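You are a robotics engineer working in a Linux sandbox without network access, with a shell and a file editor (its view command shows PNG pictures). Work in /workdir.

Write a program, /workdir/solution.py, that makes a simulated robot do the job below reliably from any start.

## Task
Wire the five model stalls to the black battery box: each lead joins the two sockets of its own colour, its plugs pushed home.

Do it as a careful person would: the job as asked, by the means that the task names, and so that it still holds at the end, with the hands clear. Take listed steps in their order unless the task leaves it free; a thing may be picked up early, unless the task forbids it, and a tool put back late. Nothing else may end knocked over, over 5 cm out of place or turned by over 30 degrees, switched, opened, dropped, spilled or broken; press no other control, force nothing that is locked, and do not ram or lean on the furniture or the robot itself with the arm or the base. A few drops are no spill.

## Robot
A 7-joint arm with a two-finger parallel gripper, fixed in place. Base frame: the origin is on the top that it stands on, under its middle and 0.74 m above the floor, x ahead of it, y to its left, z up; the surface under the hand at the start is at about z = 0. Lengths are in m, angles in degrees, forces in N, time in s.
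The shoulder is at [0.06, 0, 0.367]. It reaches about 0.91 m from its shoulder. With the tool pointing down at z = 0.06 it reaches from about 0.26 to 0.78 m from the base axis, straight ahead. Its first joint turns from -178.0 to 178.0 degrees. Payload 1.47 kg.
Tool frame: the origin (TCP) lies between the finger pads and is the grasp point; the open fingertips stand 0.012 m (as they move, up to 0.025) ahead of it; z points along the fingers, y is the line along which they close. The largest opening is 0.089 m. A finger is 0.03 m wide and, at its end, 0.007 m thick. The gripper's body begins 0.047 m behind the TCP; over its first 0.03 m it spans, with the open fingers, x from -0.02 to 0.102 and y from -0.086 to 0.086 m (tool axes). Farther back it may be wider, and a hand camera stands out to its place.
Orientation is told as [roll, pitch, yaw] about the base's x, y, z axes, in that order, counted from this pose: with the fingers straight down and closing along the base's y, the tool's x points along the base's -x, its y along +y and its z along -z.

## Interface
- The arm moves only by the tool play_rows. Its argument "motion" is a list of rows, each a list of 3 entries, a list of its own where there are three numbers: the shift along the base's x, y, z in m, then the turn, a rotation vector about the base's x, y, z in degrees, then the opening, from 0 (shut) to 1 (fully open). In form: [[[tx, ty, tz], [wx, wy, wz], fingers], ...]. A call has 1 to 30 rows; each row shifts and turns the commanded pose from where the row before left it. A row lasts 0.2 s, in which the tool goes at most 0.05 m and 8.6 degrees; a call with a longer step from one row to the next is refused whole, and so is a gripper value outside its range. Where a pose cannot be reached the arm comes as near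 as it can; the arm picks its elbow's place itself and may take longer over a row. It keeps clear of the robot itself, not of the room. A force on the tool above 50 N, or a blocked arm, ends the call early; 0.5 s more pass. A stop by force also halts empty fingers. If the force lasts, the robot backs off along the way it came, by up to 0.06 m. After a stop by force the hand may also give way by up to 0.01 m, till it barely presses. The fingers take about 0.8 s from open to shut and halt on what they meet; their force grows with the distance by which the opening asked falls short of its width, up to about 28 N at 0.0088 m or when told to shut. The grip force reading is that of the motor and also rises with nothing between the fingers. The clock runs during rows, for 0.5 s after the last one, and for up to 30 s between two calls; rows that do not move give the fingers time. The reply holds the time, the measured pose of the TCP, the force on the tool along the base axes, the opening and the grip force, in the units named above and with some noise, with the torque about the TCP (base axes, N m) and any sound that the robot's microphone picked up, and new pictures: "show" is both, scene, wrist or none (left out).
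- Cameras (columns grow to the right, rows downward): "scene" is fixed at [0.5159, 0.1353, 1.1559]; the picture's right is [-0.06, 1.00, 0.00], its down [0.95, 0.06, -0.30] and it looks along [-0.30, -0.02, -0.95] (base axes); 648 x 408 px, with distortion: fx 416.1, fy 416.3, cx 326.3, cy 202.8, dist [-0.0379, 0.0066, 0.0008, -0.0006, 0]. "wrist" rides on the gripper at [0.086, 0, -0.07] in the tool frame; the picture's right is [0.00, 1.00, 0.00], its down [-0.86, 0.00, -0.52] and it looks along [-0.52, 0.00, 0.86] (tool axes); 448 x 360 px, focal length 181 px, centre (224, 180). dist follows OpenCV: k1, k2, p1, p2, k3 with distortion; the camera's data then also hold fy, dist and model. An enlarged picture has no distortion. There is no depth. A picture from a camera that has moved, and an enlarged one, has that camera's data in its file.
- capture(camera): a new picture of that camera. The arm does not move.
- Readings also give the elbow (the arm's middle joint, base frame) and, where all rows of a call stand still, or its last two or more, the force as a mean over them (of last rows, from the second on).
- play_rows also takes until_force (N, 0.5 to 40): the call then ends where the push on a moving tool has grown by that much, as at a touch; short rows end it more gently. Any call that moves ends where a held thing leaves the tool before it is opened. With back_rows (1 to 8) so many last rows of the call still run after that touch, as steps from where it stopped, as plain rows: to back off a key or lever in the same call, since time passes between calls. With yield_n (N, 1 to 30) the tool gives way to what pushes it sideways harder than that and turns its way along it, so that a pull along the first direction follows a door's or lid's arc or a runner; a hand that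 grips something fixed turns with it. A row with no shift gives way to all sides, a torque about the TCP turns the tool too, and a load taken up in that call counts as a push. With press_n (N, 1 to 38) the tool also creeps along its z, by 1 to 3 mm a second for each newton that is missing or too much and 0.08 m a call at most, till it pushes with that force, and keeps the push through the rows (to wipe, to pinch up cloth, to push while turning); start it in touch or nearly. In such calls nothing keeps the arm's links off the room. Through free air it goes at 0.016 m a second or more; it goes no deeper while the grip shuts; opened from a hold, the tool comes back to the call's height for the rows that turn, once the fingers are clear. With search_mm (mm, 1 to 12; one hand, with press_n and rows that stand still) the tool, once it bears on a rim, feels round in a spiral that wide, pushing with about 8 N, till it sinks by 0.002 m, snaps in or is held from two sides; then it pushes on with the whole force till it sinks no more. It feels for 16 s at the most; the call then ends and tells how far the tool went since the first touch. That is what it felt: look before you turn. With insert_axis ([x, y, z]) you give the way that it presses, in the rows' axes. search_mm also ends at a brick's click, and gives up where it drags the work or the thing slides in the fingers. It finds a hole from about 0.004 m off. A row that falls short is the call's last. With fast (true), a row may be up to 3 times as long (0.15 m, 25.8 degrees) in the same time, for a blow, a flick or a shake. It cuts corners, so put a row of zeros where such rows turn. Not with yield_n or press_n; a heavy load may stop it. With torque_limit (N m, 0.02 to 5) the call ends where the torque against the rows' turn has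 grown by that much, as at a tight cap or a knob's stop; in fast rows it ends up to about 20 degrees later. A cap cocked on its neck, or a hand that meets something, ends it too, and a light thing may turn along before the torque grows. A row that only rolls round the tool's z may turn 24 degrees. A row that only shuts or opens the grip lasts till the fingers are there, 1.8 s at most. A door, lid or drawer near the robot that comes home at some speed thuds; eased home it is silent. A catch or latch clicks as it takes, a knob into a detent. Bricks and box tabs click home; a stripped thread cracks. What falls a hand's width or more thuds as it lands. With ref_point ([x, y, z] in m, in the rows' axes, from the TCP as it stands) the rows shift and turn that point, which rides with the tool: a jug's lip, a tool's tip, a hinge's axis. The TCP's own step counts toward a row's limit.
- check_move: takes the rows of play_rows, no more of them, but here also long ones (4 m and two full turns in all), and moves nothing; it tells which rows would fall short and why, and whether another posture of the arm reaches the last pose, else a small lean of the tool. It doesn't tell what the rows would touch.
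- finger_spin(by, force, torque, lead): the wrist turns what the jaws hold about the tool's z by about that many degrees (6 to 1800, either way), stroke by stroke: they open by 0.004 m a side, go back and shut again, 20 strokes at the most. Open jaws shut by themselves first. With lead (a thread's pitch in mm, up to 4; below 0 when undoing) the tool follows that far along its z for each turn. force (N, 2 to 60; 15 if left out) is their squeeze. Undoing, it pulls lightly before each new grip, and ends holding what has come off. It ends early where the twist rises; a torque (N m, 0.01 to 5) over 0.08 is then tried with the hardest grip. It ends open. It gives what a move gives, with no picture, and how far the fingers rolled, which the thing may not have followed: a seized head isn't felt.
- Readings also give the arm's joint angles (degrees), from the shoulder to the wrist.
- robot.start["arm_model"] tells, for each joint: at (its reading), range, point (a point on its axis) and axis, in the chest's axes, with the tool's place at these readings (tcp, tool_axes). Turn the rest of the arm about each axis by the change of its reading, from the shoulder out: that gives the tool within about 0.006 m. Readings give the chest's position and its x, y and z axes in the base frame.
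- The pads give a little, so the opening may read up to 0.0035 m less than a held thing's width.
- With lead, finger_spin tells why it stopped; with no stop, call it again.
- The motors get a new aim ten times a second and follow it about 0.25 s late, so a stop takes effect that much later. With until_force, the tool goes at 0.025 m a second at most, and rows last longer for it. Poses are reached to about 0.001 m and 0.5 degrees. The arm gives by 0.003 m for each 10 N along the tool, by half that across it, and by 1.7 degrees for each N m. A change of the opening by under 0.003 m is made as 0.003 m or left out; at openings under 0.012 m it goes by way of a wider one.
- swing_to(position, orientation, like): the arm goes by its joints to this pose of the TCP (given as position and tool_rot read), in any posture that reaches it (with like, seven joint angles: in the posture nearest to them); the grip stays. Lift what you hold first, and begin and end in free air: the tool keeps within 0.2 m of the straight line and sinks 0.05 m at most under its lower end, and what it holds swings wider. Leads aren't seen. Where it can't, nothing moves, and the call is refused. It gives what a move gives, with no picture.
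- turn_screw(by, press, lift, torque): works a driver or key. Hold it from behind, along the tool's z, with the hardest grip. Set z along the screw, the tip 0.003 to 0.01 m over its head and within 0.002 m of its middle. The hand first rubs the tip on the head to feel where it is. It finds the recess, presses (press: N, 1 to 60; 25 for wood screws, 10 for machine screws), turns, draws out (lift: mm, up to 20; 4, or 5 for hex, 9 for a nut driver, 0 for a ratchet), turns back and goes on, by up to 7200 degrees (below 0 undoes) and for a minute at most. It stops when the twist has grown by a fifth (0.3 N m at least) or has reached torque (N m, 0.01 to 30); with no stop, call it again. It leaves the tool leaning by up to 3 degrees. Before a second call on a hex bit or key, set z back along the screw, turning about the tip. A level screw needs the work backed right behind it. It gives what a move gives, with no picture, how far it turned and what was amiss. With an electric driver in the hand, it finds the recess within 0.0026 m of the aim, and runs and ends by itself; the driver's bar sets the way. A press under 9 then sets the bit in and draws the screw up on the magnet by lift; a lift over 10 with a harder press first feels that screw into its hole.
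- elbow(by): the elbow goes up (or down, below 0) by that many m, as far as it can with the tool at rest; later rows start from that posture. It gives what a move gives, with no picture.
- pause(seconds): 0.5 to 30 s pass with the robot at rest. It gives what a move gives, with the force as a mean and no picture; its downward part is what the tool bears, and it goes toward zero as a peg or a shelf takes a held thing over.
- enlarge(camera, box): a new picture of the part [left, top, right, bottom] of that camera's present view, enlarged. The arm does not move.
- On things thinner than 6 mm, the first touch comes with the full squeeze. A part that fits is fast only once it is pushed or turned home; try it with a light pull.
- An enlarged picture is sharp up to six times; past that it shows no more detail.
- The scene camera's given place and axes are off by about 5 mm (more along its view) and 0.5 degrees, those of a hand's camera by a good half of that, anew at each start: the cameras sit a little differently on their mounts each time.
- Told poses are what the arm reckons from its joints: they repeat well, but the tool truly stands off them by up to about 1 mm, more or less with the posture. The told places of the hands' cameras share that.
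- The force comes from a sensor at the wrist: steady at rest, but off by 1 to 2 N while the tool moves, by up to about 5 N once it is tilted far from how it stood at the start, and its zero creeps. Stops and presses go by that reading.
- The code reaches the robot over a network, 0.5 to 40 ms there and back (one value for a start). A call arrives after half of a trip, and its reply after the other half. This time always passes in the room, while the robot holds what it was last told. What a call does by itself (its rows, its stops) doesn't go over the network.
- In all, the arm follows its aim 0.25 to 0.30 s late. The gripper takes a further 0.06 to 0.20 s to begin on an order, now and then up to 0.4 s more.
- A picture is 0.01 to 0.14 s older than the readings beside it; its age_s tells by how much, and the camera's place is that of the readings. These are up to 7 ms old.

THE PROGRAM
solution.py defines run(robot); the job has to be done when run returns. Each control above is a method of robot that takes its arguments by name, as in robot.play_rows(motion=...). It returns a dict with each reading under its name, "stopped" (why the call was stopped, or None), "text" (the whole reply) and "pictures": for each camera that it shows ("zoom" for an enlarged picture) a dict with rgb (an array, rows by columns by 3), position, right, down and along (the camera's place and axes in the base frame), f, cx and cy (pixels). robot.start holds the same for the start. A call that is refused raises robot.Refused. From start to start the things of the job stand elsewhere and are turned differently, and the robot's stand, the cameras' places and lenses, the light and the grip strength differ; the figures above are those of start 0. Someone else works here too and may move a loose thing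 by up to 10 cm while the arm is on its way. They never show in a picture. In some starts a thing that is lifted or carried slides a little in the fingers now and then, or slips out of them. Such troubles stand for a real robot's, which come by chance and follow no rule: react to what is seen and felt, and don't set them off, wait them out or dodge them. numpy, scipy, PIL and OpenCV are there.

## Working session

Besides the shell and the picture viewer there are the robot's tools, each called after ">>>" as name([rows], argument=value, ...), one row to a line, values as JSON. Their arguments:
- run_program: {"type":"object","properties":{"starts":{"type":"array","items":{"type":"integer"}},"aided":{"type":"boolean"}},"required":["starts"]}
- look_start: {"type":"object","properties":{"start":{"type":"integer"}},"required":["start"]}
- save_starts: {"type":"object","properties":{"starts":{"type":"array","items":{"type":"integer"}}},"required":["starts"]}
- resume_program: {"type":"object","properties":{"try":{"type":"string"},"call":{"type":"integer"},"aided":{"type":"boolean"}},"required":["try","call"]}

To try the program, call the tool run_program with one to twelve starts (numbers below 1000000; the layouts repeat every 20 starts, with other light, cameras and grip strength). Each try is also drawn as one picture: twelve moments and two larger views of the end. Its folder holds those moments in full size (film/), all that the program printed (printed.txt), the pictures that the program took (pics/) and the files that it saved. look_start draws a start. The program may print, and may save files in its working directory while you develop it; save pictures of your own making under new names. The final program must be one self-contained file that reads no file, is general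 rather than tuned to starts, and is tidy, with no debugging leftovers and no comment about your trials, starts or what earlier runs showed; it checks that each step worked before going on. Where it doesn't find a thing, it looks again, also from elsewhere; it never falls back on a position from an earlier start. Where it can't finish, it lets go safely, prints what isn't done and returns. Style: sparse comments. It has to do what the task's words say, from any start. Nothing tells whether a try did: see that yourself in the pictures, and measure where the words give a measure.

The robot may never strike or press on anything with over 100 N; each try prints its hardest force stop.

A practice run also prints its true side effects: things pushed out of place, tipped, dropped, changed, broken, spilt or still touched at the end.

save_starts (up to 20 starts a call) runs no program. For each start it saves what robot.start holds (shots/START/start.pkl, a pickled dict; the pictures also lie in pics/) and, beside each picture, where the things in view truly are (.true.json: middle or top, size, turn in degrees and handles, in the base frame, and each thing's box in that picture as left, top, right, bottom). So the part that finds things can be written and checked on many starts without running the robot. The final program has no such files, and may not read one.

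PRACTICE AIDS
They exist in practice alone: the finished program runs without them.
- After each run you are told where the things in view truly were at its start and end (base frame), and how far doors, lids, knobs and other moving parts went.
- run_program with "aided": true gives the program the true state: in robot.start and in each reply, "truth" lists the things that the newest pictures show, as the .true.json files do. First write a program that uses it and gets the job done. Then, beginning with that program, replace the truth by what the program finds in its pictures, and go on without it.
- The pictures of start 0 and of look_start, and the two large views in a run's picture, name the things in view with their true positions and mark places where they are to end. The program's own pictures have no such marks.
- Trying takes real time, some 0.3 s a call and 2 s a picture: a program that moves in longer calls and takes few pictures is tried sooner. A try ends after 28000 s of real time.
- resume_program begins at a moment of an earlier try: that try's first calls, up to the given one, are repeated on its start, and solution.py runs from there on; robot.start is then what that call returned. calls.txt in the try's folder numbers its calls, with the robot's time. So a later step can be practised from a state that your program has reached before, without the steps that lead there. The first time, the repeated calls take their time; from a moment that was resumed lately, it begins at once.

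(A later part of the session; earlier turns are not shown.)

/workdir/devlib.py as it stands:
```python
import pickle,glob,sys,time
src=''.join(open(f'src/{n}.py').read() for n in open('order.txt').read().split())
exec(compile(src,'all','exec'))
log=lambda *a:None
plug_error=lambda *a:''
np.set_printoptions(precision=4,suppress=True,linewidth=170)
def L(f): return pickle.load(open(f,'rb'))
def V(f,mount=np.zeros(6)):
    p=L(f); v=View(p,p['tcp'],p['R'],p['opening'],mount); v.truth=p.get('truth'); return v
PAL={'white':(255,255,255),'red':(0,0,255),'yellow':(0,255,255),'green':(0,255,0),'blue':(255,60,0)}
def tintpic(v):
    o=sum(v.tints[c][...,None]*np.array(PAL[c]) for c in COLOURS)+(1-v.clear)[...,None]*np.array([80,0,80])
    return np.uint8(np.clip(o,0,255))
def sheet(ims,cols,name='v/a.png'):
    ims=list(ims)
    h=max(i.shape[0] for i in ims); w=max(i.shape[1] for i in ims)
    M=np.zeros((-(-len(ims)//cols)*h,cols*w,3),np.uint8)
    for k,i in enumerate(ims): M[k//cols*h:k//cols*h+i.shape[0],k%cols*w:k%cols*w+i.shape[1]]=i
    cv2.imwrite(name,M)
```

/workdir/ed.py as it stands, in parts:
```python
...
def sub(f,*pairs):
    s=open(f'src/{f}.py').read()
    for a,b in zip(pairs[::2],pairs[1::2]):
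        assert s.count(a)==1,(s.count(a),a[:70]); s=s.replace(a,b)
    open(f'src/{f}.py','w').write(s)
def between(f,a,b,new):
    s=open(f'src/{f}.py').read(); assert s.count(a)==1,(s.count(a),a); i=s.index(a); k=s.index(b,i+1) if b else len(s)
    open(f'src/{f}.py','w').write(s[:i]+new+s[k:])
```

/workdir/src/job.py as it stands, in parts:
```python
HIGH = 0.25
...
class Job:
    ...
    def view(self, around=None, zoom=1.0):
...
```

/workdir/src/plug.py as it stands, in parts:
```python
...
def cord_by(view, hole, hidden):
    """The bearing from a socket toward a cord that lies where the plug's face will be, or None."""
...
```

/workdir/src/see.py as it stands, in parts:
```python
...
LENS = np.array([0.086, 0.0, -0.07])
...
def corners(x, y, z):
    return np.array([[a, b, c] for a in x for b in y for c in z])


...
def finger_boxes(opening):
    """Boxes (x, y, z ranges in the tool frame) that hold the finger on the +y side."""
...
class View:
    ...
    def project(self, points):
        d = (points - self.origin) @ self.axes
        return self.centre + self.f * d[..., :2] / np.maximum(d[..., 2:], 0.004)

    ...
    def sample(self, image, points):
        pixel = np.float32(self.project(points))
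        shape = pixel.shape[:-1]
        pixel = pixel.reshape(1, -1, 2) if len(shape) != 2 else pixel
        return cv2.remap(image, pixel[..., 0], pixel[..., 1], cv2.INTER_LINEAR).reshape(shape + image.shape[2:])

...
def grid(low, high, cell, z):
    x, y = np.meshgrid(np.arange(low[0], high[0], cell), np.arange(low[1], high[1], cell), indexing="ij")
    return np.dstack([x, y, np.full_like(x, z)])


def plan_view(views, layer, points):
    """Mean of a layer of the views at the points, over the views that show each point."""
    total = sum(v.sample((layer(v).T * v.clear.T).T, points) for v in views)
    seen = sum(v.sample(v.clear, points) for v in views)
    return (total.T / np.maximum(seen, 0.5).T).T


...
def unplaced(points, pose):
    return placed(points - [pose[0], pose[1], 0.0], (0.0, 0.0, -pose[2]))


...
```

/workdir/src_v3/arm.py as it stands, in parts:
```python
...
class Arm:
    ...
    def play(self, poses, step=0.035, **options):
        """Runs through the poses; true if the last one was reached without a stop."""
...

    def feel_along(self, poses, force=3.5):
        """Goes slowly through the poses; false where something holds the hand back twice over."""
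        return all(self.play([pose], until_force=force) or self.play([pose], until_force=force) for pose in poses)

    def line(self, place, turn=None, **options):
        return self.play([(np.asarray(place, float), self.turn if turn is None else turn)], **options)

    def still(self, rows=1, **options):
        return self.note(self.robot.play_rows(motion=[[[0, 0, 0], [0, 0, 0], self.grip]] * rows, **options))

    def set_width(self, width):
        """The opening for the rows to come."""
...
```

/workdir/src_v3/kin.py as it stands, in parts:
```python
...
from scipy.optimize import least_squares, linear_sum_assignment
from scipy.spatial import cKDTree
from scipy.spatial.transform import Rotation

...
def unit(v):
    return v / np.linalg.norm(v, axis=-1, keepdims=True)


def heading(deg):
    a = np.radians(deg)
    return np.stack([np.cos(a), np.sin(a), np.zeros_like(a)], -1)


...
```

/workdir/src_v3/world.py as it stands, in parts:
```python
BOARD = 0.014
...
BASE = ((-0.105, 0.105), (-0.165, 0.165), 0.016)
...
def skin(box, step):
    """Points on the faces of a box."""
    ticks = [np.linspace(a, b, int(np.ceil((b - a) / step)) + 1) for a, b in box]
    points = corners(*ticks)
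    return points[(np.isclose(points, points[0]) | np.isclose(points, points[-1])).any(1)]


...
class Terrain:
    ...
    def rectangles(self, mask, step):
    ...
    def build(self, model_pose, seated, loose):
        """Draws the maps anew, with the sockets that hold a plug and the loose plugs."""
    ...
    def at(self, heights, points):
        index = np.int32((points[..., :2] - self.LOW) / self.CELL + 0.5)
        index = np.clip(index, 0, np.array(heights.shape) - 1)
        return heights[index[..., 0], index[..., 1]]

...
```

```bash
cd /workdir && cat src/plug.py src/world.py; cat ed.py lg.py
```

```text
# A plug in its own frame: the origin in the middle of its body, x toward the pin.
Plug = namedtuple("Plug", "centre axis match")
TIP = 0.023
BODY = np.vstack([corners((-a - 0.0012, a), (-b, b), (-c, c)) for a, b, c in
                  ((0.013, 0.0046, 0.0046), (0.0116, 0.006, 0.0046), (0.0116, 0.0046, 0.006))])
RELIEF = np.array([[x, r * np.cos(a), r * np.sin(a)] for x, r in ((-0.014, 0.0043), (-0.0247, 0.0027), (-0.029, 0.0017))
                   for a in np.radians(np.arange(0, 360, 45))])


def plug_frame(axis):
    across = unit(np.cross(UP, axis) + [1e-9, 0, 0])
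    return np.array([axis, across, np.cross(axis, across)])


def outside(pixels, shape):
    """How far each pixel lies outside the convex hull of the shape's pixels."""
    hull = cv2.convexHull(np.float32(shape), returnPoints=False)[:, 0]
    first, second = shape[hull], shape[np.roll(hull, -1)]
    normals = unit((second - first)[:, ::-1] * [1, -1])
    return (pixels @ normals.T - (normals * first).sum(1)).max(1)


class Patch:
    """Samples of one colour in a view, round the place where a plug is sought."""

    def __init__(self, view, tint, usable, place, span=0.036, n=56):
        self.view = view
        self.scale = view.f / view.depth(place)
        steps = np.linspace(-span, span, n) * self.scale
        pixels = np.float32(np.dstack(np.meshgrid(steps, steps)) + view.project(place))
        smooth = cv2.GaussianBlur(tint, (0, 0), max(0.3, 0.35 * (steps[1] - steps[0])))
        keep = cv2.remap(usable, pixels[..., 0], pixels[..., 1], cv2.INTER_LINEAR) > 0.9
        self.tint = cv2.remap(smooth, pixels[..., 0], pixels[..., 1], cv2.INTER_LINEAR)[keep]
        self.pixels = pixels[keep].astype(float)

    def gap(self, centre, frame):
        return np.minimum(*[outside(self.pixels, self.view.project(centre + part @ frame))
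                            for part in (BODY, RELIEF)]) / self.scale

    def misfit(self, centre, frame, blur):
        return ramp(self.gap(centre, frame), blur, -blur) - self.tint

    def match(self, centre, frame):
        """The colour's share inside the outline, less its share just round it."""
        gap = self.gap(centre, frame)
        inner, rim = self.tint[gap < -0.0006], self.tint[(gap > 0.0012) & (gap < 0.007)]
        return inner.mean() - rim.mean() if len(inner) > 50 and len(rim) > 80 else 0.0


def fit_plug(patches, centre, axis, slack=(0.02, 0.02, 0.02, 1.0, 0.3), blurs=(0.003, 0.0012)):
    """The pose near the given one whose outline fits the patches: centre, axis and match."""
    slack, frame = np.array(slack), plug_frame(axis)

    def pose(x):
        return centre + x[:3], plug_frame(unit(axis + x[3:] @ frame[1:]))

    def residual(x, blur):
        return np.concatenate([p.misfit(*pose(x), blur) for p in patches] + [2 * x / slack])

    x = np.zeros(5)
    for blur in blurs:
        x = least_squares(residual, x, args=(blur,), x_scale=[1, 1, 1, 60, 60], max_nfev=14, ftol=1e-4).x
    centre, frame = pose(x)
    return Plug(centre, frame[0], float(np.mean([p.match(centre, frame) for p in patches])))


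def plug_spots(views, tints, around, reach):
    """Places where all the views show a lump of the colour as thick as a plug."""
    cell, levels = 0.002, np.arange(0.006, 0.1, 0.005)
    answers = []
    for z in levels:
        points = grid(around[:2] - reach, around[:2] + reach, cell, z)
        tint = np.min([v.sample(t, points) for v, t in zip(views, tints)], 0)
        answers.append(ring_mean(tint, 0, 2.2) + 0.5 * ring_mean(tint, 2.2, 5.5)
                       - 1.5 * ring_mean(tint, 8.5, 11.5) - z)
    best = np.max(answers, 0)
    peaks = np.argwhere((best == cv2.dilate(best, np.ones((11, 11)))) & (best > 0.7))
    peaks = sorted(peaks, key=lambda p: -best[p[0], p[1]])[:6]
    return [np.array([*points[i, j, :2], levels[np.argmax([a[i, j] for a in answers])]]) for i, j in peaks]


def find_plugs(views, colour, usable, around, reach):
    """The loose plugs of a colour; `usable` masks out what else has that colour in each view."""
    tints = [v.tints[colour] * u for v, u in zip(views, usable)]
    plugs = []
    for spot in plug_spots(views, tints, around, reach):
        patches = [Patch(v, t, u, spot) for v, t, u in zip(views, tints, usable)]
        axes = heading(np.arange(0.0, 360.0, 20.0))
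        axis = min(axes, key=lambda a: sum(np.sum(p.misfit(spot, plug_frame(a), 0.003) ** 2) for p in patches))
        first = fit_plug(patches, spot, axis)
        plug = max(first, fit_plug(patches, first.centre, -first.axis), key=lambda p: p.match)
        if plug.match > 0.55:
            plugs.append(plug)
    kept = []
    for plug in sorted(plugs, key=lambda p: p.centre[2] - p.match):
        if all(np.linalg.norm(v.project(plug.centre) - v.project(p.centre)) * v.depth(p.centre) / v.f > 0.009
               for p in kept for v in views):
            kept.append(plug)
    return kept


# How a plug sits in the hand: its middle in the tool frame, and its pin's angle from the tool's z toward x.
Hold = namedtuple("Hold", "centre angle")


def pin_axis(angle):
    a = np.radians(angle)
    return np.stack([np.sin(a), np.zeros_like(a), np.cos(a)], -1)


def held_edges(end_on, with_pin):
    """A held plug's edges as the hand camera sees them, `end_on` if its front face shows.

    Rows: along, toward the camera, across, radius there (mm), the edge's normal in the picture (deg), weight.
    """
    far = 1 if end_on else -1
    rows = [(10.5, -3.5 * far, y, 2.5, 0, 2) for y in (3.0, 3.6, 4.2)] + [(10.5, -3.5 * far, 3.5, 2.5, 45, 2)]
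    rows += [(s, 3.5, 3.5, 2.5, 90, 1) for s in (-7, -3, 1, 5, 9)]
    rows += [(-11.7, 3.5 * far, 3.5, 2.5, normal, 1.5) for normal in (135, 180)]
    rows += [(s, 0, 0, r, 90, 1) for s, r in ((-18.9, 3.6), (-21, 3.25), (-23.1, 2.95))]
    rows += [(-24.65, 1.6 * far, 2.2, 0, 135, 2), (-24.65, 0.7 * far, 2.6, 0, 112.5, 2)]
    if not end_on:
        rows += [(s, r * np.cos(a), r * np.sin(a), 0, normal, 0.7) for s, r in ((-14.2, 4.3), (-24.65, 2.7))
                 for a, normal in ((0.15, 0), (0.6, 22.5))]
    if with_pin:
        rows += [(18, 0, 0, 2.5, 90, 0.7), (20, 0, 0, 2.5, 90, 0.7), (21.7, 0, 0, 1.8, 67.5, 1.5),
                 (22.7, -1.1 * far, 0.4, 0, 0, 2)] + [(10.5, 3.5, y, 2.5, 0, 1) for y in (0.6, 1.7) if not end_on]
    rows = np.array(rows) * [0.001, 0.001, 0.001, 0.001, 1, 1]
    return np.vstack([rows, rows * [1, 1, -1, 1, -1, 1]])


def edge_maps(rgb):
    """How clearly each pixel lies on an edge, for eight directions of the edge, one under another."""
    image = cv2.GaussianBlur(np.sqrt(np.float32(rgb) / 255 + 0.03), (0, 0), 0.9)
    gx, gy = cv2.Sobel(image, -1, 1, 0), cv2.Sobel(image, -1, 0, 1)
    strongest = cv2.dilate(np.sqrt((gx ** 2 + gy ** 2).sum(2)), np.ones((5, 5))) + 0.12
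    slopes = [np.linalg.norm(gx * np.sin(a) - gy * np.cos(a), axis=2) for a in np.radians(np.arange(8) * 22.5)]
    return np.float32(np.vstack([(slopes[k] - 0.7 * slopes[k - 4]) / strongest for k in range(8)]))


def edge_scores(view, maps, centres, angles, skews, with_pin):
    scores, height = np.zeros(len(angles)), len(view.rgb)
    for end_on in np.unique(angles > 54):
        edges, some = held_edges(end_on, with_pin), (angles > 54) == end_on
        axes = pin_axis(angles[some]) + np.outer(np.radians(skews[some]), [0, 1, 0])
        frames = np.stack([axes, pin_axis(angles[some] + 90), np.broadcast_to([0, 1, 0], axes.shape)], 1)
        points = view.tcp + (centres[some, None] + edges[:, :3] @ frames) @ view.tool.T
        pixels = view.project(points)
        pixels += view.f * edges[:, 3:4] * heading(edges[:, 4] - 90)[:, :2] / view.depth(points)[..., None]
        rows = np.clip(pixels[..., 1], 0, height - 1) + height * (np.round(edges[:, 4] / 22.5) % 8)
        values = cv2.remap(maps, np.float32(pixels[..., 0]), np.float32(rows), cv2.INTER_LINEAR)
        scores[some] = values @ edges[:, 5] / edges[:, 5].sum()
    return scores


def fit_hold(view, hold, slide, swing, with_pin=True):
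    """The hold that fits the edges in a view, within that much slide and swing about the grip; and its score."""
    maps, lever = edge_maps(view.rgb), np.clip((hold.centre[0] + 0.006) / 1.3, 0, 0.013)
    grip = (hold.centre - lever * pin_axis(hold.angle)) * [1, 0, 1]
    # Along the plug, along the line of sight, across the fingers, swing and skew.
    best, steps = np.array([0, 0, 0, hold.angle, 0]), np.array([0.0004, 0.0015, 0.00025, 1.6, 1.0])
    across, along = (0, 0, 9, 0, 5), (int(slide / 0.0004), int(slide / 0.003), 0, int(swing / 1.6), 0)
    for scale, counts, blur in ((1, across, 3), (1, along, 3), (1, across, 1), (0.33, (4, 3, 1, 4, 1), 1)):
        x = best + scale * steps * np.stack(np.meshgrid(*[np.arange(-n, n + 1) for n in counts]), -1).reshape(-1, 5)
        axes = pin_axis(x[:, 3])
        centres = grip + (x[:, :1] + lever) * axes + x[:, 1:2] * pin_axis(-40.0) + x[:, 2:3] * [0, 1, 0]
        scores = edge_scores(view, cv2.dilate(maps, np.ones((blur, blur))), centres, x[:, 3], x[:, 4], with_pin)
        strays = (x - [0, 0, 0, hold.angle, 0]) / [0.6 * slide, 0.4 * slide, 0.003, swing, 5]
        k = np.argmax(scores - 0.02 * (strays ** 2).sum(1))
        best = x[k]
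    return Hold(centres[k] + [0, TIP * np.radians(best[4]), 0], best[3]), scores[k]


def cord_by(view, hole, hidden):
    """The bearing from a socket toward a cord that lies where the plug's face will be, or None."""
    angles = np.arange(0.0, 360.0, 5.0)
    points = hole + np.array([0.0083, 0.009, 0.0097])[:, None, None] * heading(angles)
    colours = np.sqrt(view.sample(np.float32(view.rgb) / 255, points).mean(0) + 0.03)
    behind = np.abs(wrap(angles - bearing(hole - view.origin))) < 28
    seen = (view.sample(view.clear, points).min(0) > 0.5) & ~hidden(points[1]) & ~behind
    if seen.sum() < 20:
        return None
    colours, angles = colours[seen], angles[seen]
    near = np.median([np.roll(colours, k, 0) for k in range(-8, 9)], 0)
    odd = np.maximum(np.linalg.norm(colours - np.median(colours, 0), axis=1) / 0.25,
                     np.linalg.norm(colours - near, axis=1) / 0.09)
    log('  odd', np.sort(odd)[-3].round(2), seen.sum())  # DEV
    if np.sum(odd > 1) < 3:
        return None
    spokes = np.exp(1j * np.radians(angles[odd > 1]))
    return np.angle(spokes.mean() if abs(spokes.mean()) > 0.3 else 1j * np.sqrt(np.mean(spokes ** 2)), deg=True)


BOARD = 0.014
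STAND = [(corners((-0.2, 0.133), (-0.14, 0.215), [0]), 0.10), (corners((-0.15, -0.05), (0.118, 0.218), [0]), 2.0),
         ([0.06, 0, 0] + 0.067 * heading(np.arange(0.0, 360.0, 20.0)), 2.0)]
BASE = ((-0.105, 0.105), (-0.165, 0.165), 0.016)
PARTS = ([((-0.095, -0.045), (-0.135, 0.135), 0.042)]
         + [((x - 0.016, x + 0.016), (y - 0.016, y + 0.016), z) for x, y, z in STALL_HOLES]
         + [((x, 0.10), (-0.157, 0.157), 0.0712 + 0.215 * (x - 0.044)) for x in np.arange(0.044, 0.1, 0.01)])


def skin(box, step):
    """Points on the faces of a box."""
    ticks = [np.linspace(a, b, int(np.ceil((b - a) / step)) + 1) for a, b in box]
    points = corners(*ticks)
    return points[(np.isclose(points, points[0]) | np.isclose(points, points[-1])).any(1)]


def hand_points(opening):
    """Points on the hand and the wrist, in the tool frame."""
    fingers = np.vstack([skin(box, 0.0055) for box in finger_boxes(opening)])
    lens_axes = np.array([[-0.86, 0, -0.52], [0, 1, 0], [-0.52, 0, 0.86]])
    camera = LENS + skin(((-0.0125, 0.0145), (-0.0125, 0.0125), (-0.031, -0.003)), 0.007) @ lens_axes
    stalk = np.linspace([0.09, 0, -0.095], [0.037, 0, -0.125], 8)
    rim = heading(np.arange(0.0, 360.0, 12.0))
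    wrist = [r * rim + [0, 0, z] for r, z in ((0.048, -0.145), (0.05, -0.17), (0.052, -0.2), (0.08, -0.225),
                                               (0.09, -0.26), (0.08, -0.3))]
    return np.vstack([fingers, fingers * [1, -1, 1], camera, stalk, *wrist,
                      skin(((-0.023, 0.023), (-0.052, 0.052), (-0.077, -0.047)), 0.008),
                      skin(((-0.038, 0.038), (-0.052, 0.052), (-0.145, -0.077)), 0.011),
                      skin(((-0.056, -0.033), (-0.025, 0.025), (-0.125, -0.084)), 0.01)])


class Terrain:
    """Heights of what stands on the table: `hard` must not be touched, `soft` is better avoided."""

    LOW, HIGH, CELL, TALL = np.array([-0.3, -0.9]), np.array([0.9, 0.9]), 0.002, 0.3

    def __init__(self, views, model_pose):
        step = 0.006
        points = grid(self.LOW, self.HIGH, step, BOARD)
        hue, sat, _ = cv2.split(cv2.cvtColor(plan_view(views, lambda v: np.float32(v.rgb) / 255, points),
                                             cv2.COLOR_RGB2HSV))
        near = np.linalg.norm(points[..., :2] - model_pose[:2], axis=2) < 0.6
        table_hue = np.percentile(hue[near & (sat > 0.3) & (hue > 5) & (hue < 45)], 30)
        local = np.abs(unplaced(points, model_pose))
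        on_model = (local[..., 0] < BASE[0][1]) & (local[..., 1] < BASE[1][1])
        beside = near & ~on_model & (local[..., 0] < 0.24)
        self.boards = self.rectangles(beside & (hue > table_hue + 5.5) & (hue < 62) & (sat > 0.2), step)
        clutter = np.full(hue.shape, self.TALL, np.float32)
        bare = [self.wood(v, table_hue) for v in views]
        for z in np.arange(0.2, -0.001, -0.01):
            points[..., 2] = z
            clutter[np.max([v.sample(b, points) for v, b in zip(views, bare)], 0) > 0.7] = z
        clutter[(local[..., 0] < 0.15) & (local[..., 1] < 0.21)] = 0
        clutter[(points[..., 0] < 0.16) & (np.abs(points[..., 1] - 0.0375) < 0.21)] = 0
        on_board = np.zeros(hue.shape, np.uint8)
        for board in self.boards:
            cv2.fillConvexPoly(on_board, np.int32(np.round((board - self.LOW) / step)[:, ::-1]), 1)
        clutter[on_board > 0] = 0
        clutter = cv2.morphologyEx(clutter, cv2.MORPH_OPEN, np.ones((4, 4)))
        beyond = (clutter > 0) & (points[..., 0] > 0.5)
        clutter[int(np.percentile(beyond.argmax(0)[np.abs(points[0, :, 1]) < 0.4], 70)):] = 2.0
        shape = np.int32(np.round((self.HIGH - self.LOW) / self.CELL))
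        self.clutter = cv2.resize(cv2.dilate(clutter, np.ones((3, 3))), tuple(shape[::-1]))
        self.build(model_pose, [], [])

    def wood(self, view, table_hue):
        """Where a view shows the bare table or a bare board."""
        hue, sat, val = cv2.split(cv2.cvtColor(np.float32(view.rgb) / 255, cv2.COLOR_RGB2HSV))
        most = np.full(hue.shape, table_hue + 6, np.float32)
        for board in self.boards:
            outline = np.c_[board + 0.015 * unit(board - board.mean(0)), np.full(4, BOARD)]
            cv2.fillConvexPoly(most, np.int32(np.clip(view.project(outline), -5000, 5000)), 70.0)
        return view.clear * ((hue > table_hue - 9) & (hue < most) & (sat > 0.25) & (val > 0.15))

    def rectangles(self, mask, step):
        mask = cv2.morphologyEx(np.uint8(mask), cv2.MORPH_OPEN, np.ones((2, 2)))
        mask = cv2.morphologyEx(mask, cv2.MORPH_CLOSE, np.ones((7, 7)))
        mask = cv2.morphologyEx(mask, cv2.MORPH_OPEN, np.ones((9, 9)))
        found = []
        for contour in cv2.findContours(mask, cv2.RETR_EXTERNAL, cv2.CHAIN_APPROX_NONE)[0]:
            middle, size, angle = cv2.minAreaRect(contour)
            if 0.1 < min(size) * step and max(size) * step < 0.4:
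                found.append(self.LOW + step * cv2.boxPoints((middle, np.add(size, 1), angle))[:, ::-1])
        return found

    def raise_to(self, heights, outline, z):
        mask = np.zeros(heights.shape, np.uint8)
        cv2.fillConvexPoly(mask, cv2.convexHull(np.int32(16 * (outline[:, 1::-1] - self.LOW[::-1]) / self.CELL)),
                           1, shift=4)
        np.maximum(heights, z, out=heights, where=mask > 0)

    def build(self, model_pose, seated, loose):
        """Draws the maps anew, with the sockets that hold a plug and the loose plugs."""
        self.ground = np.zeros_like(self.clutter)
        for board in self.boards:
            self.raise_to(self.ground, board, BOARD)
        self.raise_to(self.ground, placed(corners(*BASE[:2], [0]), model_pose), BASE[2])
        things = self.clutter.copy()
        for outline, z in STAND:
            self.raise_to(things, outline, z)
        for x, y, z in PARTS:
            self.raise_to(things, placed(corners(x, y, [0]), model_pose), z)
        for plug in loose:
            body = plug.centre + BODY @ plug_frame(plug.axis)
            self.raise_to(things, body, body[:, 2].max())
        cords = np.zeros_like(things)
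        square = corners((-1, 1), (-1, 1), [0])
        for hole in placed(HOLES[list(seated)], model_pose):
            self.raise_to(things, hole + 0.0075 * square, hole[2] + 0.039)
            self.raise_to(cords, hole + 0.02 * square, hole[2] + 0.08)
        self.hard = np.maximum(self.ground, things)
        wide = cv2.dilate(things, np.uint8(disc(3.5) > 0.5))
        self.soft = np.maximum(cords, np.where(wide > 0, wide + 0.005, 0))

    def at(self, heights, points):
        index = np.int32((points[..., :2] - self.LOW) / self.CELL + 0.5)
        index = np.clip(index, 0, np.array(heights.shape) - 1)
        return heights[index[..., 0], index[..., 1]]

    def sink(self, cloud, place, turn):
        """How deep the hand would stand in the hard map, and how much of it in the soft one."""
        points = place + cloud @ turn.T
        return ((self.at(self.hard, points) - points[:, 2]).max(),
                np.clip(self.at(self.soft, points) - points[:, 2], 0, 0.02).sum())
import sys
def sub(f,*pairs):
    s=open(f'src/{f}.py').read()
    for a,b in zip(pairs[::2],pairs[1::2]):
        assert s.count(a)==1,(s.count(a),a[:70]); s=s.replace(a,b)
    open(f'src/{f}.py','w').write(s)
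def between(f,a,b,new):
    s=open(f'src/{f}.py').read(); assert s.count(a)==1,(s.count(a),a); i=s.index(a); k=s.index(b,i+1) if b else len(s)
    open(f'src/{f}.py','w').write(s[:i]+new+s[k:])
import sys,re
r=sys.argv[1]; want=sys.argv[2:] 
blocks=open(f'runs/{r}/log.txt').read().split('=====')[1:]
for n,b in enumerate(blocks):
    if want and str(n) not in want: continue
    L=b.splitlines(); out=[f'{n}:'+L[0].strip()]
    for l in L[1:]:
        w=l.split(); num=lambda s:[float(x) for x in re.findall(r'-?\d+\.?\d*(?:e-?\d+)?',s)]
        if want:
            if not l.startswith(('grasp','ways')) and not l.startswith('  # pic'): print(re.sub(r'\s+',' ',l).replace("{'until_force': ",'u').replace('stopped in row','STOP').replace('the force on the tool changed by as much as was ask','')[:165])
            continue
        if l.startswith('PLAN'): x=num(l); out.append(f'at({x[0]:.2f},{x[1]:.2f},{x[2]:.3f})a{x[3]:.0f}')
        elif l.startswith('SIGHT'): out.append('s'+w[w.index('slope')+1]+'/'+w[w.index('slope')+2])
        elif l.startswith('touch'): out.append('t%.0f'%num(l)[-1])
        elif l.startswith('  HELD'): x=num(l); out.append(f'({x[0]:.0f},{x[2]:.0f},{x[3]:.0f})')
        elif l.startswith('PIVOT'): out.append('PIV%.0f'%num(l)[0])
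        elif l.startswith('track'):
            m=re.search(r'merr\[(.*?)\]',l); e=max(map(abs,num(m.group(1)))) if m else 0
            if e>1.5: out.append(f'merr{e:.0f}')
        elif l.startswith('contact'): out.append('c%.1f'%num(l)[2])
        elif l.startswith('SEARCH'): x=num(l); out.append(f'SEARCH({x[0]:.0f},{x[1]:.0f},{x[2]:.0f})')
        elif l.startswith('push'): x=num(l); out.append(f'p{x[0]:.0f}:{x[3]:.1f}'+'s'*('snap' in l))
        elif l.startswith(('STUCK','HOOKED','LOST','CRASH','FINAL','NOTE')): out.append('!'+' '.join(w[1:] if l.startswith('STUCK') else w).replace('the ',''))
        elif 'play_' in l and 'stopped in row' in l and 'as much as' not in l and 'press_n' not in l: out.append('#'+w[1]+'HARD')
    print(' '.join(out))
```

```bash
cd /workdir && cp -r src src_v4 && cat > e1.py <<'EOF'
exec(open('ed.py').read())
sub('kin','from scipy.spatial import cKDTree\n','')
between('arm','    def feel_along','    def line','''    def feel_along(self, poses, force=3.5):
        """Goes slowly through the poses; false where something keeps holding the hand back."""
        for pose in poses:
            stops = []
            while not self.play([pose], until_force=force):
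                if len(stops) > 2 or any(np.linalg.norm(self.tcp - stop) < 0.012 for stop in stops):
                    return False
                stops.append(self.tcp)
        return True

''')
between('world','def skin','class Terrain','''def skin(box, step, margin=0.0):
    """Points on the faces of a box that is grown by the margin."""
    ticks = [np.linspace(a - margin, b + margin, int(np.ceil((b - a + 2 * margin) / step)) + 1) for a, b in box]
    points = corners(*ticks)
    return points[(np.isclose(points, points[0]) | np.isclose(points, points[-1])).any(1)]


def hand_points(opening):
    """Points on the fingers and, with some room to spare, on the hand and the wrist, in the tool frame."""
    fingers = np.vstack([skin(box, 0.0055) for box in finger_boxes(opening)])
    lens_axes = np.array([[-0.86, 0, -0.52], [0, 1, 0], [-0.52, 0, 0.86]])
    camera = LENS + skin(((-0.0125, 0.0145), (-0.0125, 0.0125), (-0.031, -0.003)), 0.007, 0.004) @ lens_axes
    stalk = np.linspace([0.09, 0, -0.095], [0.037, 0, -0.125], 8)
    rim = heading(np.arange(0.0, 360.0, 12.0))
    wrist = [r * rim + [0, 0, z] for r, z in ((0.052, -0.145), (0.054, -0.17), (0.056, -0.2), (0.084, -0.225),
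                                               (0.094, -0.26), (0.084, -0.3))]
    return np.vstack([fingers, fingers * [1, -1, 1], camera, stalk, *wrist,
                      skin(((-0.023, 0.023), (-0.052, 0.052), (-0.077, -0.047)), 0.008, 0.003),
                      skin(((-0.038, 0.038), (-0.052, 0.052), (-0.145, -0.077)), 0.011, 0.003),
                      skin(((-0.056, -0.033), (-0.025, 0.025), (-0.125, -0.084)), 0.01, 0.003)])


''')
between('world','    LOW, HIGH, CELL','    def rectangles','''    LOW, HIGH, CELL, STEP = np.array([-0.3, -0.9]), np.array([0.9, 0.9]), 0.002, 0.006

    def __init__(self, views, model_pose):
        points = grid(self.LOW, self.HIGH, self.STEP, BOARD)
        hue, sat, _ = cv2.split(cv2.cvtColor(plan_view(views, lambda v: np.float32(v.rgb) / 255, points),
                                             cv2.COLOR_RGB2HSV))
        near = np.linalg.norm(points[..., :2] - model_pose[:2], axis=2) < 0.6
        self.table_hue = np.percentile(hue[near & (sat > 0.3) & (hue > 5) & (hue < 45)], 30)
        local = np.abs(unplaced(points, model_pose))
        on_model = (local[..., 0] < BASE[0][1]) & (local[..., 1] < BASE[1][1])
        beside = near & ~on_model & (local[..., 0] < 0.24)
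        self.boards = self.rectangles(beside & (hue > self.table_hue + 5.5) & (hue < 62) & (sat > 0.2), self.STEP)
        self.unseen = np.full(hue.shape, 0.3, np.float32)
        self.unseen[(local[..., 0] < 0.15) & (local[..., 1] < 0.21)] = 0
        self.unseen[(points[..., 0] < 0.16) & (np.abs(points[..., 1] - 0.0375) < 0.21)] = 0
        for board in self.boards:
            cv2.fillConvexPoly(self.unseen, np.int32(np.round((board - self.LOW) / self.STEP)[:, ::-1]), 0.0)
        self.carve(views)
        self.build(model_pose, [], [])

    def carve(self, views):
        """Takes from the clutter all the room through which the views show bare wood."""
        points = grid(self.LOW, self.HIGH, self.STEP, 0.0)
        bare = [self.wood(v) for v in views]
        for z in np.arange(0.2, -0.001, -0.01):
            points[..., 2] = z
            self.unseen[(np.max([v.sample(b, points) for v, b in zip(views, bare)], 0) > 0.7) & (self.unseen > z)] = z
        clutter = cv2.morphologyEx(self.unseen, cv2.MORPH_OPEN, np.ones((4, 4)))
        beyond = (clutter > 0) & (points[..., 0] > 0.5)
        clutter[int(np.percentile(beyond.argmax(0)[np.abs(points[0, :, 1]) < 0.4], 70)):] = 2.0
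        shape = np.int32(np.round((self.HIGH - self.LOW) / self.CELL))
        self.clutter = cv2.resize(cv2.dilate(clutter, np.ones((3, 3))), tuple(shape[::-1]))

    def wood(self, view):
        """Where a view shows the bare table or a bare board."""
        hue, sat, val = cv2.split(cv2.cvtColor(np.float32(view.rgb) / 255, cv2.COLOR_RGB2HSV))
        most = np.full(hue.shape, self.table_hue + 6, np.float32)
        for board in self.boards:
            outline = np.c_[board + 0.015 * unit(board - board.mean(0)), np.full(4, BOARD)]
            cv2.fillConvexPoly(most, np.int32(np.clip(view.project(outline), -5000, 5000)), 70.0)
        return view.clear * ((hue > self.table_hue - 9) & (hue < most) & (sat > 0.25) & (val > 0.15))

''')
sub('world','''    def sink(self''','''    def hides(self, eye, points):
        rays = points + np.linspace(0.06, 0.8, 25)[:, None, None] * (eye - points)
        return (self.at(self.hard, rays) > rays[..., 2]).any(0)

    def sink(self''')
sub('plug','def cord_by(view, hole, hidden):','def cord_by(view, hole, terrain):','~hidden(points[1])','~terrain.hides(view.origin, points[1])')
EOF
python3 e1.py && cat t15.py && cat t19.py | head -40 && ls runs | tail -8 && ls runs/022_start0 | head -20 && python3 lg.py 022_start7
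```

```text
exec(open('devlib.py').read())
import json
def mock(n):
    st=L(f'shots/{n}/start.pkl'); T=json.load(open(glob.glob(f'shots/{n}/pics/*scene*.true.json')[0]))
    T=T['things']; P=lambda cs:np.mean([t['centre'] for t in T if t['name'].endswith('plug') and t['name'].split()[0] in cs],0); Y=lambda c:[t['yaw'] for t in T if t['name']==c+' plug'][0]+90.
    class R: start=st
    j=Job(R); m=([t for t in T if t['name'].startswith('model')]+[dict(centre=[.23+.025*(n%5),P(['white'])[1]-.235],yaw=-90)])[0]
    j.pose=np.array([*m['centre'][:2],np.radians(m['yaw']+90)])
    t=Terrain.__new__(Terrain); t.clutter=np.zeros(np.int32(np.round((t.HIGH-t.LOW)/t.CELL)),np.float32); t.clutter[int((0.63+.3)/.002):]=2
    t.boards=[placed(corners((-.03,.22),(-w,w),[0]),(*P(cs)[:2],np.radians(Y(cs[0]))))[:,:2] for cs,w in ((('white','red','blue'),.125),(('yellow','green'),.085))]
    j.terrain=t; j.sockets={'white': (3, 5), 'red': (2, 9), 'yellow': (1, 8), 'green': (4, 7), 'blue': (0, 6)}
    for c in COLOURS:
        j.loose[c]=[Plug(np.array(p['centre']),heading(p['yaw']-90.),1) for p in T if p['name']==c+' plug']
        if j.loose[c]: j.expected[c]=np.mean([p.centre for p in j.loose[c]],0)
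    j.redraw(); return j
def one(n):
    global log
    j=mock(n); out=[f'{n} {j.pose.round(2)}']
    for c in j.order():
        if not j.loose[c]: out.append(c[0]+':?'); j.seated|=set(j.sockets[c]); continue
        last=[]; log=lambda *a:last.append(a) if a[0]=='PLAN' else None
        t0=time.time()
        try: p,h,q=j.plan(c,j.loose[c]); s=f'{c[0]}:{h.angle:.0f}/{last[-1][-1]}'
        except Stuck: s=c[0]+':X'
        j.seated.add(j.sockets[c][0]); j.loose[c]=[]
        w=j.trail_side(c,j.expected[c]); B=Plug(placed(np.array([.04,.29*w,.02]),j.pose),heading(55.*w),1)
        try:
            p,h,q=j.plan(c,[B]); s+=f' {last[-1][-1]}'
            k=j.sockets[c][1]; edge=j.over_eave(c); turn=tool_axes(j.front(),-40.); pl=edge+.02*UP-turn@corner_hold(90.).centre
            cost=j.arm.kin.postures(pl[None],turn[None])[1].min(); s+=f' p{cost:.1f}/{j.terrain.sink(j.shut_hand,pl,turn)[0]>0:d}'
            box=j.sockets[c][0]; s+=' s%d'%j.clear_sides(Hold(np.array([.013,0,.032]),18.),k,60*np.sign(HOLES[k,1]-HOLES[box,1]))[0][1]
        except Stuck: s+=' X'
        j.seated.add(j.sockets[c][1]); out.append(s)
    return ' | '.join(out)+f' t{time.time()-t0:.1f}'
if __name__=='__main__':
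    from multiprocessing import Pool
    for r in Pool(2).imap(one,range(20)): print(r,flush=True)
exec(open('ov.py').read().split("\nif __"+"name__")[0])
S={'white': (3, 5), 'red': (2, 9), 'yellow': (1, 8), 'green': (4, 7), 'blue': (0, 6)}
out=[]; log=lambda *a:out.append(a)
rng=np.random.default_rng(0)
for r in sorted(glob.glob('runs/022*')):
    Ls=open(r+'/log.txt').read().splitlines(); mt=mount_of(r[5:])
    for i,l in enumerate(Ls[:-1]):
        if l.startswith('  # pic') and Ls[i+1].startswith(('track','LOST')):
            v=V(f"{r}/v{int(l.split()[-1]):03d}.pkl",mt); m=[t for t in v.truth if t['name'].startswith('model')]
            if not m: continue
            m=m[0]; pose=np.array([*m['centre'][:2],np.radians(m['yaw']+90)]); t0=time.time()
            p,s=find_model([v],S,pose); a=out[-1]
            p2,s2=find_model([v],S,pose+[.011,-.006,.02]); e=np.linalg.norm(placed(HOLES,p2)-placed(HOLES,pose),axis=1).max()
            res=(r[-2:],l.split()[-1],round(v.f),a[1],a[2],p is pose,round(e*1000))
            if p is not pose or e>.006: print(res,a[3:],out[-1][1:3])
            rng=np.append(rng if isinstance(rng,np.ndarray) else [],e)
print(len(rng),np.percentile(rng,[50,90]),time.time()-t0)
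021_start6
021_start7
021_start8
021_start9
022_start0
022_start12
022_start4
022_start7
calls.txt
film
film.png
log.txt
pics
printed.txt
solution.py
v000.pkl
v001.pkl
v002.pkl
v003.pkl
v004.pkl
v005.pkl
v006.pkl
v007.pkl
v008.pkl
v009.pkl
v010.pkl
v011.pkl
v012.pkl
0:white [3, 5] 33.0 at(0.20,0.29,0.020)a30 s1/0.95 t0 (-9,28,30) (-9,28,30) (-8,28,30) c-3.5 p20:-10.3s p22:-10.3s (-8,28,31)
1:white [5] 97.8 at(0.29,0.33,0.020)a90 s2/0.9 t1 (21,20,90) (21,20,90) PIV-7 (14,30,3) (14,30,-23) !hand was stopped over socket !arm finds no way with white plug
2:white [5] 178.7 !white plug lies out of fingers' reach
3:white [5] 193.7 !white plug lies out of fingers' reach
4:yellow [1, 8] 204.0 at(0.20,-0.12,0.020)a30 s1/0.94 t1 (-8,27,30) (-8,26,31) (-8,26,31) c-2.9 p20:-9.7s p22:-9.6s (-8,27,30)
5:yellow [8] 277.4 at(0.30,-0.15,0.020)a100 s3/0.94 t2 (22,19,100) (22,18,100) PIV-0 (20,26,-7) (19,25,-83) #234HARD !hand was stopped over socket !arm finds no way with yellow plug
6:yellow [8] 358.4 !yellow plug lies out of fingers' reach
7:yellow [8] 366.0 !yellow plug lies out of fingers' reach
8:red [2, 9] 372.8 at(0.20,0.38,0.020)a30 s-2/0.97 t1 (-8,27,30) merr2 (-8,27,30) (-8,26,30) c-4.0 p20:-9.2s p22:-9.5s (-8,27,31)
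9:red [9] 440.8 at(0.28,0.33,0.020)a90 s2/0.93 t0 (23,20,90) (24,20,90) PIV-5 (14,32,14) (13,32,14) (13,33,14) c-1.6 SEARCH(1,5,-8) p20:-8.2 p28:-13.3 p36:-21.5 (6,22,65) (5,22,-41) (5,22,-40) c-0.5 SEARCH(-0,0,-5) p20:-7.7 p28:-7.8 p36:-7.8 (6,22,-39) !red plug did not go home !arm finds no way with red plug !HOOKED [0.3, -0.5, -1.2] !HOOKED [0.6, -0.7, -1.2]
10:red [9] 569.6 !red plug lies out of fingers' reach
11:red [9] 583.3 !red plug lies out of fingers' reach
12:green [4, 7] 590.6 at(0.20,-0.21,0.020)a30 s0/0.97 t1 (-8,27,30) merr16 !LOST MODEL !LOST MODEL (-7,28,29) (-8,28,31) c-0.4 SEARCH(-0,1,-1) (-8,27,29) merr14 !LOST MODEL (-8,27,29) (-8,27,29) c-0.3 SEARCH(0,-0,-0) (-8,27,28) !green plug did not go home
13:green [4, 7] 737.2 at(0.30,0.34,0.020)a90 s25/0.95 t1 (19,26,62) (20,26,62) PIV-0 (16,30,22) !LOST MODEL (17,30,40) (17,30,40) c-0.8 SEARCH(7,2,-7) (14,28,34) (14,28,35) (14,29,36) c-0.1 SEARCH(-8,-1,-6) (14,27,38) !green plug did not go home
14:green [4, 7] 896.1 at(0.28,0.36,0.027)a30 s25/0.98 t-0 (-8,27,28) !LOST MODEL !LOST MODEL (-8,27,29) (-7,27,29) c-0.7 SEARCH(-5,1,-5) p20:-5.9 p28:-11.2s p30:-11.3s (-7,27,30)
15:green [7] 973.7 at(0.33,0.43,0.020)a90 s1/0.94 t1 (23,20,90) (24,20,90) PIV-5 (15,32,14) (14,32,10) (14,33,3) c-1.2 SEARCH(-26,4,-31) (12,16,69) !hand was stopped over socket
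16:blue [0, 6] 1099.9 at(0.19,0.45,0.020)a30 s-1/0.98 t1 (-8,26,30) (-8,27,31) (-8,26,32) c-0.5 SEARCH(3,0,-5) p20:-8.5 p28:-8.9s #694HARD p30:-9.0s (-8,26,30)
17:blue [6] 1171.3 at(0.34,-0.20,0.020)a90 s1/0.93 t0 (22,20,90) (22,20,90) PIV-6 (12,32,13) (12,33,13) (12,32,13) c-4.3 p20:-7.1s p22:-8.4s p24:-8.6s (12,32,15) !FINAL white3:-0 white5:OUT red2:-0 red9:3 yellow1:-0 yellow8:OUT green4:-0 green7:OUT blue0:2 blue6:3 cpu 39
```

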